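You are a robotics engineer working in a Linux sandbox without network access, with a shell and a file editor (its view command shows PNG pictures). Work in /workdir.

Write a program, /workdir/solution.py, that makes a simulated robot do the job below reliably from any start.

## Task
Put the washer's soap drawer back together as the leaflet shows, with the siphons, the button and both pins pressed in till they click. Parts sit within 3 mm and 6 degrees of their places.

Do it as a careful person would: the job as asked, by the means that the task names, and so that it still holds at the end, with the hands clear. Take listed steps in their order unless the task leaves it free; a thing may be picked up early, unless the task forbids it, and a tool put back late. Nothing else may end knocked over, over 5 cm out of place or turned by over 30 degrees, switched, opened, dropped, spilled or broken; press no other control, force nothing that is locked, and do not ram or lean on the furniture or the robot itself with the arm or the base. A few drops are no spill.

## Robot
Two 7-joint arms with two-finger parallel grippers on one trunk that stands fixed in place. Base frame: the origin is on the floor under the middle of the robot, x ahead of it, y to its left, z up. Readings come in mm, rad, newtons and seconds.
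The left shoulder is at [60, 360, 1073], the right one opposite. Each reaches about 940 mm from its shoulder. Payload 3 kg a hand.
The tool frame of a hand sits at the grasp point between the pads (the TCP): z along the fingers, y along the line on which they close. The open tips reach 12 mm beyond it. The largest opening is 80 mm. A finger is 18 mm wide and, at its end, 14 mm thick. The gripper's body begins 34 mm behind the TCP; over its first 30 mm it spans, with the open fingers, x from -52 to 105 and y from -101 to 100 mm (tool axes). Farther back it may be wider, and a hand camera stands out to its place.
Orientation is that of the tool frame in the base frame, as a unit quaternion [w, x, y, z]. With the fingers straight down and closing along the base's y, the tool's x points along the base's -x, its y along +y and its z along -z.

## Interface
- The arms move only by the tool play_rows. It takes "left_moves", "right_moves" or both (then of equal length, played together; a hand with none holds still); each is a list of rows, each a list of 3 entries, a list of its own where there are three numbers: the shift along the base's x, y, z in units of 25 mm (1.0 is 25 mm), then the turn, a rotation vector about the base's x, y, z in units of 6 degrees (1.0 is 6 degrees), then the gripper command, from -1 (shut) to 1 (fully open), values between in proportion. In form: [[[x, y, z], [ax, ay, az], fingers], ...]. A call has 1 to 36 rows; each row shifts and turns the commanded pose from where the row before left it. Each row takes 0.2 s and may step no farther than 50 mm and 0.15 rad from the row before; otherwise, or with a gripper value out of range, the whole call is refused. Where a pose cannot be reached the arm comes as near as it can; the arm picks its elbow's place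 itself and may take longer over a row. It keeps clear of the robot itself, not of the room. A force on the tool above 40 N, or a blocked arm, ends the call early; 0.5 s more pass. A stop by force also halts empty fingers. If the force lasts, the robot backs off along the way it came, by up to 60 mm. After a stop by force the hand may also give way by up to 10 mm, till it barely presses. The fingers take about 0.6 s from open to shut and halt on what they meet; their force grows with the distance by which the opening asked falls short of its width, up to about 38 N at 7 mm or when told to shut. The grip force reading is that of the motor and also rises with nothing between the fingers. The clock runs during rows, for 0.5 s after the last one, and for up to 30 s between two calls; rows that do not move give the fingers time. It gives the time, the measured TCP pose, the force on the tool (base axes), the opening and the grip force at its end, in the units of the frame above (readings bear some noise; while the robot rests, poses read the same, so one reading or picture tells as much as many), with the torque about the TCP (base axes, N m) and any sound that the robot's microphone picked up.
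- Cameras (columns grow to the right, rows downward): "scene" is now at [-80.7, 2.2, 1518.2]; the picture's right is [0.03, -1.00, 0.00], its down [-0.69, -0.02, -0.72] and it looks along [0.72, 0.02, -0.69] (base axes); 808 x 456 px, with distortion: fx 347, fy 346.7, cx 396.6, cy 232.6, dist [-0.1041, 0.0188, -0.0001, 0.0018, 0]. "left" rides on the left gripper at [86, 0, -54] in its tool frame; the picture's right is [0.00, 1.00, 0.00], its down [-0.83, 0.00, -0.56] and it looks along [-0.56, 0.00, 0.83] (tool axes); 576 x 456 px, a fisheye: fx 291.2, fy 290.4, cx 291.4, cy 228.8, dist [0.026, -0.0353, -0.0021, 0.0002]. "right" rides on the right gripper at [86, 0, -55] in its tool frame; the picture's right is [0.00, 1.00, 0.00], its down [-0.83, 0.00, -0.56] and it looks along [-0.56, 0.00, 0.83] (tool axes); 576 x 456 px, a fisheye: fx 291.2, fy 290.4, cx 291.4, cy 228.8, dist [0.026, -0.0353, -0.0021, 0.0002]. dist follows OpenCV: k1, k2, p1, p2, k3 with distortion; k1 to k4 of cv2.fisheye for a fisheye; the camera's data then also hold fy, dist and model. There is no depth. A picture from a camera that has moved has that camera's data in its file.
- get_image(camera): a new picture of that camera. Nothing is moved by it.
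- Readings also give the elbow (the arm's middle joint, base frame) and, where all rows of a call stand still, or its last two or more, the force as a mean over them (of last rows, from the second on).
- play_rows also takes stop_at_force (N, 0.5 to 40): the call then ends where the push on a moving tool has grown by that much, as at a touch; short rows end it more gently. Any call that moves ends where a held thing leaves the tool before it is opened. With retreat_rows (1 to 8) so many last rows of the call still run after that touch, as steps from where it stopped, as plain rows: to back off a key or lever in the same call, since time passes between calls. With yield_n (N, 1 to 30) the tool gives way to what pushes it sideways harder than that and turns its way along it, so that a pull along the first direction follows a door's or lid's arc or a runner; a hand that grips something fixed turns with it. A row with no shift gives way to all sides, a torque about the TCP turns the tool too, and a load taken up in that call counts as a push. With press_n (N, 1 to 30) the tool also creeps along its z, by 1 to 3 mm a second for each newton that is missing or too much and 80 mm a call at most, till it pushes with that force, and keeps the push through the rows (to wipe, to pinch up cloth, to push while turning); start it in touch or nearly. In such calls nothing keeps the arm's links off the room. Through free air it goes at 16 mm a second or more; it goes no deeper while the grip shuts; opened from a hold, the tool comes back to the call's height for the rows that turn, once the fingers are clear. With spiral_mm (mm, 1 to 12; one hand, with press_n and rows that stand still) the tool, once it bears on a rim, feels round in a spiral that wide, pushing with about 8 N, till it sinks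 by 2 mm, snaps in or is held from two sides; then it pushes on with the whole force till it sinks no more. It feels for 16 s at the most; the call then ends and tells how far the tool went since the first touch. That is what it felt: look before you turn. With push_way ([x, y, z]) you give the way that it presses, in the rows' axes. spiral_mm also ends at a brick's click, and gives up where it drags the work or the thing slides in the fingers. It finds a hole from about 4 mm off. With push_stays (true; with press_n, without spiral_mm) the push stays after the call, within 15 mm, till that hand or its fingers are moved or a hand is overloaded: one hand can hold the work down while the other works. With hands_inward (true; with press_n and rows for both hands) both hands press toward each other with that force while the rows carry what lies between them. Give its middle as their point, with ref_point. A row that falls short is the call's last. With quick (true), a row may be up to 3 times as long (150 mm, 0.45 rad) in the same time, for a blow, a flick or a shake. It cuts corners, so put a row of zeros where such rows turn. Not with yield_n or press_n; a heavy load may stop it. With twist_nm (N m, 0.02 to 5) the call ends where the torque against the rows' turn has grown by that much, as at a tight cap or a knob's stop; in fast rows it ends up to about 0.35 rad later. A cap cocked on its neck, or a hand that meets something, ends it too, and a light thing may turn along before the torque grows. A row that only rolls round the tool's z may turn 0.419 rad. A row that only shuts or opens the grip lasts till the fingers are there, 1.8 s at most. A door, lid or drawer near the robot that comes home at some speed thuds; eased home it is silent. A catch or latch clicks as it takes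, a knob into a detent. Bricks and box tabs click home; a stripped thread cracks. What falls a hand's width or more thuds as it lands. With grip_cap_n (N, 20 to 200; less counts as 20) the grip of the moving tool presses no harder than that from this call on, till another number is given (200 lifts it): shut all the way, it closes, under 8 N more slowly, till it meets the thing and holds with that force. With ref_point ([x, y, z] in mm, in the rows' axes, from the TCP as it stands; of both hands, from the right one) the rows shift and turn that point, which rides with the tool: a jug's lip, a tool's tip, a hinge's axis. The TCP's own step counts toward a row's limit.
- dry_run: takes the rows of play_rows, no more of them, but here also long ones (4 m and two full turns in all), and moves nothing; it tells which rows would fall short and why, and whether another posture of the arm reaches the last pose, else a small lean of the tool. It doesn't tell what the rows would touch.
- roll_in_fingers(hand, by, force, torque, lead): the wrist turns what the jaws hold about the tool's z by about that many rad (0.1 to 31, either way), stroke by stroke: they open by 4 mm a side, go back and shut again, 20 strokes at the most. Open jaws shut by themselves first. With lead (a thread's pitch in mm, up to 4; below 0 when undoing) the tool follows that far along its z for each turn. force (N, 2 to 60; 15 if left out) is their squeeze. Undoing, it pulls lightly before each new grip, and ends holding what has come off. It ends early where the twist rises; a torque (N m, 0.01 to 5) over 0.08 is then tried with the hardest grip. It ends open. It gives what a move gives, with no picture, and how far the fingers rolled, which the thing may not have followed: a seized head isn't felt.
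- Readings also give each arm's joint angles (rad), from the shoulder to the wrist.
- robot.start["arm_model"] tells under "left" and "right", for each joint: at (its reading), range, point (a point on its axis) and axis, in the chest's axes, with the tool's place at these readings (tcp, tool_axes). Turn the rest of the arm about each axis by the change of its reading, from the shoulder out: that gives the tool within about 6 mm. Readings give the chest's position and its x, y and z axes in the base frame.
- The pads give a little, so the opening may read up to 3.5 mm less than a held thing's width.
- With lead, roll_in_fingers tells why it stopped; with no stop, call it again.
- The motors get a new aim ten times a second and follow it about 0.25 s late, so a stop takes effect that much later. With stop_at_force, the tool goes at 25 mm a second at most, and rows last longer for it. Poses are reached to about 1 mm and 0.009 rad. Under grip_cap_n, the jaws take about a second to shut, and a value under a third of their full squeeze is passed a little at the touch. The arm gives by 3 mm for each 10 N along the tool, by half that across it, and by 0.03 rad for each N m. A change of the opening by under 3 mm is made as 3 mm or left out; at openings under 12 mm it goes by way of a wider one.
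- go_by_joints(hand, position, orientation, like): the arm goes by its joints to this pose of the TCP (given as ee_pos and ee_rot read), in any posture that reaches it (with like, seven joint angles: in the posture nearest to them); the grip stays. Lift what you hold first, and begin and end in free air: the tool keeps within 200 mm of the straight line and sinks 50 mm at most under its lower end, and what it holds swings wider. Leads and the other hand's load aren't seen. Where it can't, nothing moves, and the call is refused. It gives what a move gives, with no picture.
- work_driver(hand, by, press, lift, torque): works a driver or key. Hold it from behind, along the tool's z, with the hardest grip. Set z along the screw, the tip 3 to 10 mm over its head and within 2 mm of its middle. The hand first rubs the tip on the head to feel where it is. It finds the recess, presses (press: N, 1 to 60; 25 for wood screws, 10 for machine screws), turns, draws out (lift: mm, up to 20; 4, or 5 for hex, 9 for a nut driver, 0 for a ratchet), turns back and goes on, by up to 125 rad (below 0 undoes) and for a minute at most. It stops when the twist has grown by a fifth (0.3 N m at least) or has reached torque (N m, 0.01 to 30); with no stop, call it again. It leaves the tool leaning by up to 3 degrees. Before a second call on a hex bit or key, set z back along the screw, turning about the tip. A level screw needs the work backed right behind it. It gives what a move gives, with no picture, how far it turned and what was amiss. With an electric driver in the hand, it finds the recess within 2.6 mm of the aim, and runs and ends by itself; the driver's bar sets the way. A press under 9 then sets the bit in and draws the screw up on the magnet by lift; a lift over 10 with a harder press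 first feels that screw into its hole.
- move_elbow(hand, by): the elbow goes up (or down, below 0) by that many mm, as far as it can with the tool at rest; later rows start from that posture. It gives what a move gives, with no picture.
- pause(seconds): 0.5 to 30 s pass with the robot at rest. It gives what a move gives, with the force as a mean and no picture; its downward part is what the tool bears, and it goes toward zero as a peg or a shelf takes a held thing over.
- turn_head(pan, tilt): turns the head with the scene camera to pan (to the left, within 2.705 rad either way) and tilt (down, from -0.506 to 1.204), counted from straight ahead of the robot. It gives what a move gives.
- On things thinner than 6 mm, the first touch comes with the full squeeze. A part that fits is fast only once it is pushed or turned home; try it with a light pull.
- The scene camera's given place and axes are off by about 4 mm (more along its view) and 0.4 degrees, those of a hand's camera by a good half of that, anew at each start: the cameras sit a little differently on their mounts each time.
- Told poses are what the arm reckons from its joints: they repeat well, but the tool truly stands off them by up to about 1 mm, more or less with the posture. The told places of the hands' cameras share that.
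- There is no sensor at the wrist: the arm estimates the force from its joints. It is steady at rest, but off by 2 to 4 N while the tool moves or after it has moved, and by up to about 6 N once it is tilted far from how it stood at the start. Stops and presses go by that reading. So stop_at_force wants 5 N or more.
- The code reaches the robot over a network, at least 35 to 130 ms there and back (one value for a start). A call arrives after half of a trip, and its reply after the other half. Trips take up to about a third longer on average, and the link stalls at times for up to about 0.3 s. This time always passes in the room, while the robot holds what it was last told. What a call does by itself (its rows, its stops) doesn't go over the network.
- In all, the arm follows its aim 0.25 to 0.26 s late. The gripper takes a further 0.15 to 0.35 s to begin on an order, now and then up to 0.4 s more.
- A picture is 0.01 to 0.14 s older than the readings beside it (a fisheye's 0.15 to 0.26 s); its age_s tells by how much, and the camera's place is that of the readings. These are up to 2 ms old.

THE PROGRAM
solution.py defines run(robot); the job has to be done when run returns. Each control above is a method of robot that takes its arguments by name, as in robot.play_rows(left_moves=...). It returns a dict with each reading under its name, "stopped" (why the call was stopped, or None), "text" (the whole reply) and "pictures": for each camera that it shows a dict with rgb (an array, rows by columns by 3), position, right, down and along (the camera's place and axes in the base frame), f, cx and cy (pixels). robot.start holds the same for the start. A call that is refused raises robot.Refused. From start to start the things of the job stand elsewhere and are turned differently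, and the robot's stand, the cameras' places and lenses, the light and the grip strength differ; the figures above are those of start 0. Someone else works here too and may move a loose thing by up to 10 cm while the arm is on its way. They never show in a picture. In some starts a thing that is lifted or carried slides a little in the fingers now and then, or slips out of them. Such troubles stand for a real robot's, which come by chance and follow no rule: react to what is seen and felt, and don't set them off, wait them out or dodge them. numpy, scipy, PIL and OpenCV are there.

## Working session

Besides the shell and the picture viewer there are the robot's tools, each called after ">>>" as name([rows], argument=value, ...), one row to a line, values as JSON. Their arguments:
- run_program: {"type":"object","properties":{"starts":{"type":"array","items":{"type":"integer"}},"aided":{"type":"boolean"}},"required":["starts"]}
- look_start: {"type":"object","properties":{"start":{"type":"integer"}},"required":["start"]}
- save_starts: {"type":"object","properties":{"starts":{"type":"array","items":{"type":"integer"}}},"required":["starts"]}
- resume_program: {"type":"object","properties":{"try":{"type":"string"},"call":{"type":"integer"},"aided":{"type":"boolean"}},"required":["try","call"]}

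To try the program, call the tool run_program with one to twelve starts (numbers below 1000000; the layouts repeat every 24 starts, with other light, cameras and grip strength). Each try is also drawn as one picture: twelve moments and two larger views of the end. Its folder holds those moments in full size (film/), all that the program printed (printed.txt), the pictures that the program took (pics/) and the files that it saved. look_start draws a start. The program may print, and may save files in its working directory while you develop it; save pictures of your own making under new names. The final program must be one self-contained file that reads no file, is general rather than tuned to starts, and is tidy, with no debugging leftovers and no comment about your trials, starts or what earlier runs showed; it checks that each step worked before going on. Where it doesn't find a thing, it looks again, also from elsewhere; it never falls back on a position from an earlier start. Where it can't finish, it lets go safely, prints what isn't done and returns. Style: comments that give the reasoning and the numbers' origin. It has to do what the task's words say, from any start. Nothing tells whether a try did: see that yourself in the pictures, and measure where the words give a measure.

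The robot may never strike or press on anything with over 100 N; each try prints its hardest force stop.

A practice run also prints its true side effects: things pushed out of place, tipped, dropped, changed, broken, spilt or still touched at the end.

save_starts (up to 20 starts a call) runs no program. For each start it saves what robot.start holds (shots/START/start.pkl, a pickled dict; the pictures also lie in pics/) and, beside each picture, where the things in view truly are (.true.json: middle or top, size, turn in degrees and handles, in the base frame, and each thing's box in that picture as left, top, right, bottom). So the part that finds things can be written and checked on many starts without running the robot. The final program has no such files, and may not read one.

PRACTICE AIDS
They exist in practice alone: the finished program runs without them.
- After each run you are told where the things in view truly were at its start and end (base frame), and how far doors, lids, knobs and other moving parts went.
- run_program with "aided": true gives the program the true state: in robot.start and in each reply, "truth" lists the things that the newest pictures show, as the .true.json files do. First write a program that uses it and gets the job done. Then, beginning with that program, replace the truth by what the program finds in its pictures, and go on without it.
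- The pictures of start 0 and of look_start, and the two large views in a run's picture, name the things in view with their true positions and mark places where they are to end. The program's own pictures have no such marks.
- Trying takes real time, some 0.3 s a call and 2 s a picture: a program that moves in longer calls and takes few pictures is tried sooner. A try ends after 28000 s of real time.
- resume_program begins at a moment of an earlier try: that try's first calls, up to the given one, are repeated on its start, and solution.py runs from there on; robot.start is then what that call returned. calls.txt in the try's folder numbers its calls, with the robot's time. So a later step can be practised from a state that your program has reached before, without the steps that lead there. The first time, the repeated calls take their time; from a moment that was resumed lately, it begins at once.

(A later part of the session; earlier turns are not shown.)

```bash
cd /workdir && cat > t73.py <<'EOF'
import numpy as np
# true end poses of run 052, copied from the tool's reply: x, y, z, yaw
names=['body','strainer','gate','divider','soft cup','bleach cup','cover','front','soft siphon','bleach siphon','button','pin','pin']
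R={
184:[(724,135,772,100),(768,45,776,100),(756,112,777,100),(745,170,777,100),(692,92,766,100),(680,160,766,-80),(686,126,804,100),(704,250,775,100),(692,92,781,0),(680,160,781,0),(704,27,794,0),(665,227,796,0),(748,242,796,0)],
185:[(677,138,772,-72),(622,221,776,-72),(642,157,777,-72),(660,99,777,-72),(702,184,766,-72),(723,118,766,108),(713,151,804,108),(712,27,775,-72),(702,184,781,0),(723,118,781,0),(683,248,794,0),(748,54,796,0),(668,29,796,0)],
186:[(700,25,772,-120),(724,122,776,60),(690,64,777,60),(661,11,777,60),(752,37,766,-120),(717,-23,766,-120),(734,7,804,-120),(642,-76,775,-120),(752,37,781,0),(717,-23,781,0),(785,95,794,0),(613,-42,796,0),(686,-84,796,0)],
187:[(689,120,772,151),(786,98,776,151),(728,130,777,151),(675,159,777,151),(702,69,766,151),(641,102,766,151),(672,85,804,151),(587,178,775,151),(702,69,781,0),(641,102,781,0),(760,37,794,0),(580,133,796,0),(621,206,796,0)],
188:[(673,113,772,81),(686,14,776,81),(696,80,777,81),(705,140,777,81),(629,83,766,81),(639,151,766,-98),(634,116,804,81),(690,228,775,82),(629,83,781,0),(639,151,781,0),(619,17,794,0),(730,207,796,0),(647,219,796,0)],
189:[(615,-34,772,-101),(606,66,776,-101),(594,0,777,-101),(582,-59,777,-101),(660,-6,766,79),(647,-74,766,-101),(654,-40,804,-101),(594,-149,775,-101),(660,-6,781,0),(647,-74,781,0),(673,59,794,0),(638,-141,796,0),(555,-126,796,0)],
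190:[(556,179,772,152),(654,160,776,-27),(595,191,777,153),(541,218,777,-28),(570,128,766,-27),(509,160,766,153),(539,144,804,-28),(453,233,775,152),(570,128,781,0),(509,160,781,0),(629,97,794,0),(486,263,796,0),(447,189,796,0)],
191:[(704,-22,772,-83),(665,70,776,-83),(673,4,777,-83),(681,-56,777,-83),(739,19,766,97),(747,-50,766,-83),(743,-15,804,-83),(719,-138,775,-83),(739,19,781,0),(747,-50,781,0),(731,85,794,0),(675,-127,796,0),(759,-117,796,0)],
192:[(687,37,772,-89),(658,133,776,91),(659,66,777,91),(660,5,777,91),(725,74,766,91),(726,5,766,-89),(727,40,804,91),(689,-81,775,-89),(725,74,781,0),(726,5,781,0),(724,140,794,0),(647,-65,796,0),(731,-64,796,0)],
193:[(687,72,772,-144),(747,150,776,36),(693,111,777,36),(645,75,776,36),(739,62,766,-144),(683,21,766,36),(711,41,804,-144),(592,3,775,-144),(739,62,781,0),(683,21,781,0),(793,101,794,0),(630,-22,796,0),(580,46,796,0)],
194:[(648,51,772,159),(747,41,776,159),(685,66,777,-21),(629,88,777,158),(668,2,766,-21),(604,27,766,159),(636,14,804,159),(539,93,775,159),(668,2,781,0),(604,27,781,0),(729,-23,794,0),(539,49,796,0),(569,127,796,0)],
195:[(688,231,772,-173),(779,271,776,-173),(713,262,777,-173),(653,254,777,-173),(729,198,766,-173),(660,189,766,-173),(694,192,804,7),(571,215,775,-173),(729,198,781,0),(660,189,781,0),(795,205,794,0),(582,260,796,0),(593,176,796,0)]}
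want=np.array([(-92,-27.5),(-25,-27.5),(35,-27.5),(-32,39),(36,39),(2,39),(120.5,0),(-32,39),(36,39),(-98.5,39),(105,42),(105,-42)])
for s,r in R.items():
    r=np.array(r,float); a=np.radians(r[0,3]); M=np.array([[np.cos(a),-np.sin(a)],[np.sin(a),np.cos(a)]])
    p=(r[1:,:2]-r[0,:2])@M+[3.5,0]
    if p[-2,1]<0: p[-2:]=p[-2:][::-1].copy()
    d=np.linalg.norm(p-want,axis=1); yaw=np.abs((r[1:8,3]-r[0,3]+90)%180-90)
    print(s,'worst %.1f mm (%s), worst turn %.0f deg'%(d.max(),names[1+d.argmax()],yaw.max()))
EOF
python t73.py; cmp solution.py runs/052_start195/solution.py && cmp solution.py runs/051_start172/solution.py && echo same file
python - <<'EOF'
from PIL import Image
import glob
fs=sorted(glob.glob('/workdir/runs/052_start190/pics/*.png'))[-4:]
ims=[Image.open(f).convert('RGB') for f in fs]
W=Image.new('RGB',(1152,912))
for i,im in enumerate(ims): W.paste(im,(576*(i%2),456*(i//2)))
W.save('/workdir/tmp/end190.png'); print(fs)
EOF
grep -n "^import\|^from" solution.py; cat src/h_run.py
```

```text
184 worst 1.3 mm (soft cup), worst turn 0 deg
185 worst 1.6 mm (bleach cup), worst turn 0 deg
186 worst 1.2 mm (button), worst turn 0 deg
187 worst 1.3 mm (front), worst turn 0 deg
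188 worst 1.6 mm (cover), worst turn 1 deg
189 worst 1.3 mm (front), worst turn 0 deg
190 worst 1.7 mm (strainer), worst turn 1 deg
191 worst 1.2 mm (button), worst turn 0 deg
192 worst 1.3 mm (cover), worst turn 0 deg
193 worst 1.2 mm (strainer), worst turn 0 deg
194 worst 1.4 mm (strainer), worst turn 1 deg
195 worst 1.9 mm (front), worst turn 0 deg
same file
['/workdir/runs/052_start190/pics/484_left.png', '/workdir/runs/052_start190/pics/486_left.png', '/workdir/runs/052_start190/pics/488_left.png', '/workdir/runs/052_start190/pics/490_left.png']
8:import contextlib
9:import copy
10:import functools
11:import itertools
12:from collections import namedtuple
14:import cv2
15:import numpy as np
16:from scipy import ndimage
17:from scipy.spatial import ConvexHull
18:from scipy.spatial.transform import Rotation


def run(robot):
    job, unseen = Job(robot), []
    try:
        job.find_all()
        for name in ['body', *SEATS]:
            job.install(name)
        unseen = job.inspect()
    except (Stuck, Trouble, robot.Refused) as trouble:
        print(f'Stopped: {trouble}.')
    job.clear_hands()
    undone = [name for name in SEATS if name not in job.seated or name in job.loose]
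    print(f'Not fitted: {", ".join(undone)}.' if undone else 'All parts were fitted.')
    if unseen:
        print(f'Not seen in place at the end: {", ".join(unseen)}.')
```

View /workdir/tmp/end190.png

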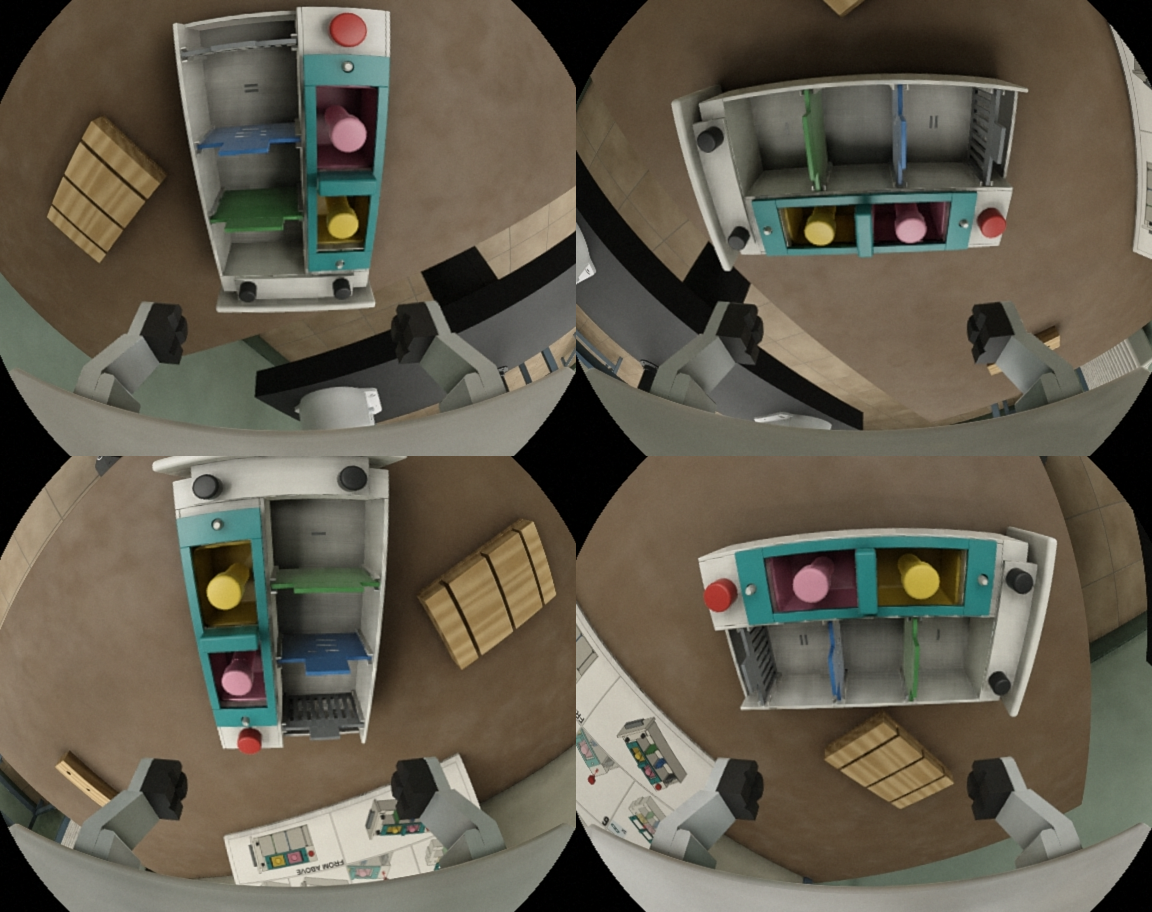

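```bash
cd /workdir && sed -n 1,24p solution.py && echo ... && grep -n -i -E "\b(trial|tries|practice|debug|todo|earlier|layout|showed|truth|aided)\b|open\(|np\.(load|save)|imread|imwrite|pickle|time\.sleep" solution.py; grep -n "print(" solution.py; python -m pyflakes solution.py 2>&1 | head; awk 'length>120' solution.py | wc -l
```

```text
"""Puts the washer's soap drawer together in the leaflet's order.

The hand cameras find each part by its colour and fit its known shape to the edges. The body is
moved to where both hands can reach it. Each part is then picked up, passed to the other hand if
it has to be stood upright, lined up over its place by camera, felt down into it and, if it has
a catch, pressed till that clicks. A part that has been moved or has fallen is looked for again.
"""
import contextlib
import copy
import functools
import itertools
from collections import namedtuple

import cv2
import numpy as np
from scipy import ndimage
from scipy.spatial import ConvexHull
from scipy.spatial.transform import Rotation

# ------------------------------------------------------------------ geometry
# Lengths are mm, angles degrees unless said otherwise. A pose is a 4 x 4 matrix.

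X, Y, Z = np.eye(3)

...
671:    # Most steps keep the same face up; now and then one tries another.
683:            kept = np.repeat(np.argsort(-scores)[:int(15 + 85 * size)], 10)   # each stays, and tries nine steps
1262:    def footprint(self, name):
1284:        room = distance_to(outline, frames, np.vstack([self.footprint(n) for n in self.at if n != name]))
1464:            gap = distance_to(np.array([(-115, length), (-70, 70)]), poses, self.footprint(name))
1495:                                   self.footprint(n)).min() < 200]
1597:        self.area = bounds(np.vstack([self.footprint(n) for n in self.at]))
2003:                print(f'Setback: {lost}.')
2006:                print(f'Setback: {trouble}.')
2045:        print(f'Stopped: {trouble}.')
2048:    print(f'Not fitted: {", ".join(undone)}.' if undone else 'All parts were fitted.')
2050:        print(f'Not seen in place at the end: {", ".join(unseen)}.')
python3.13: No module named pyflakes
0
```

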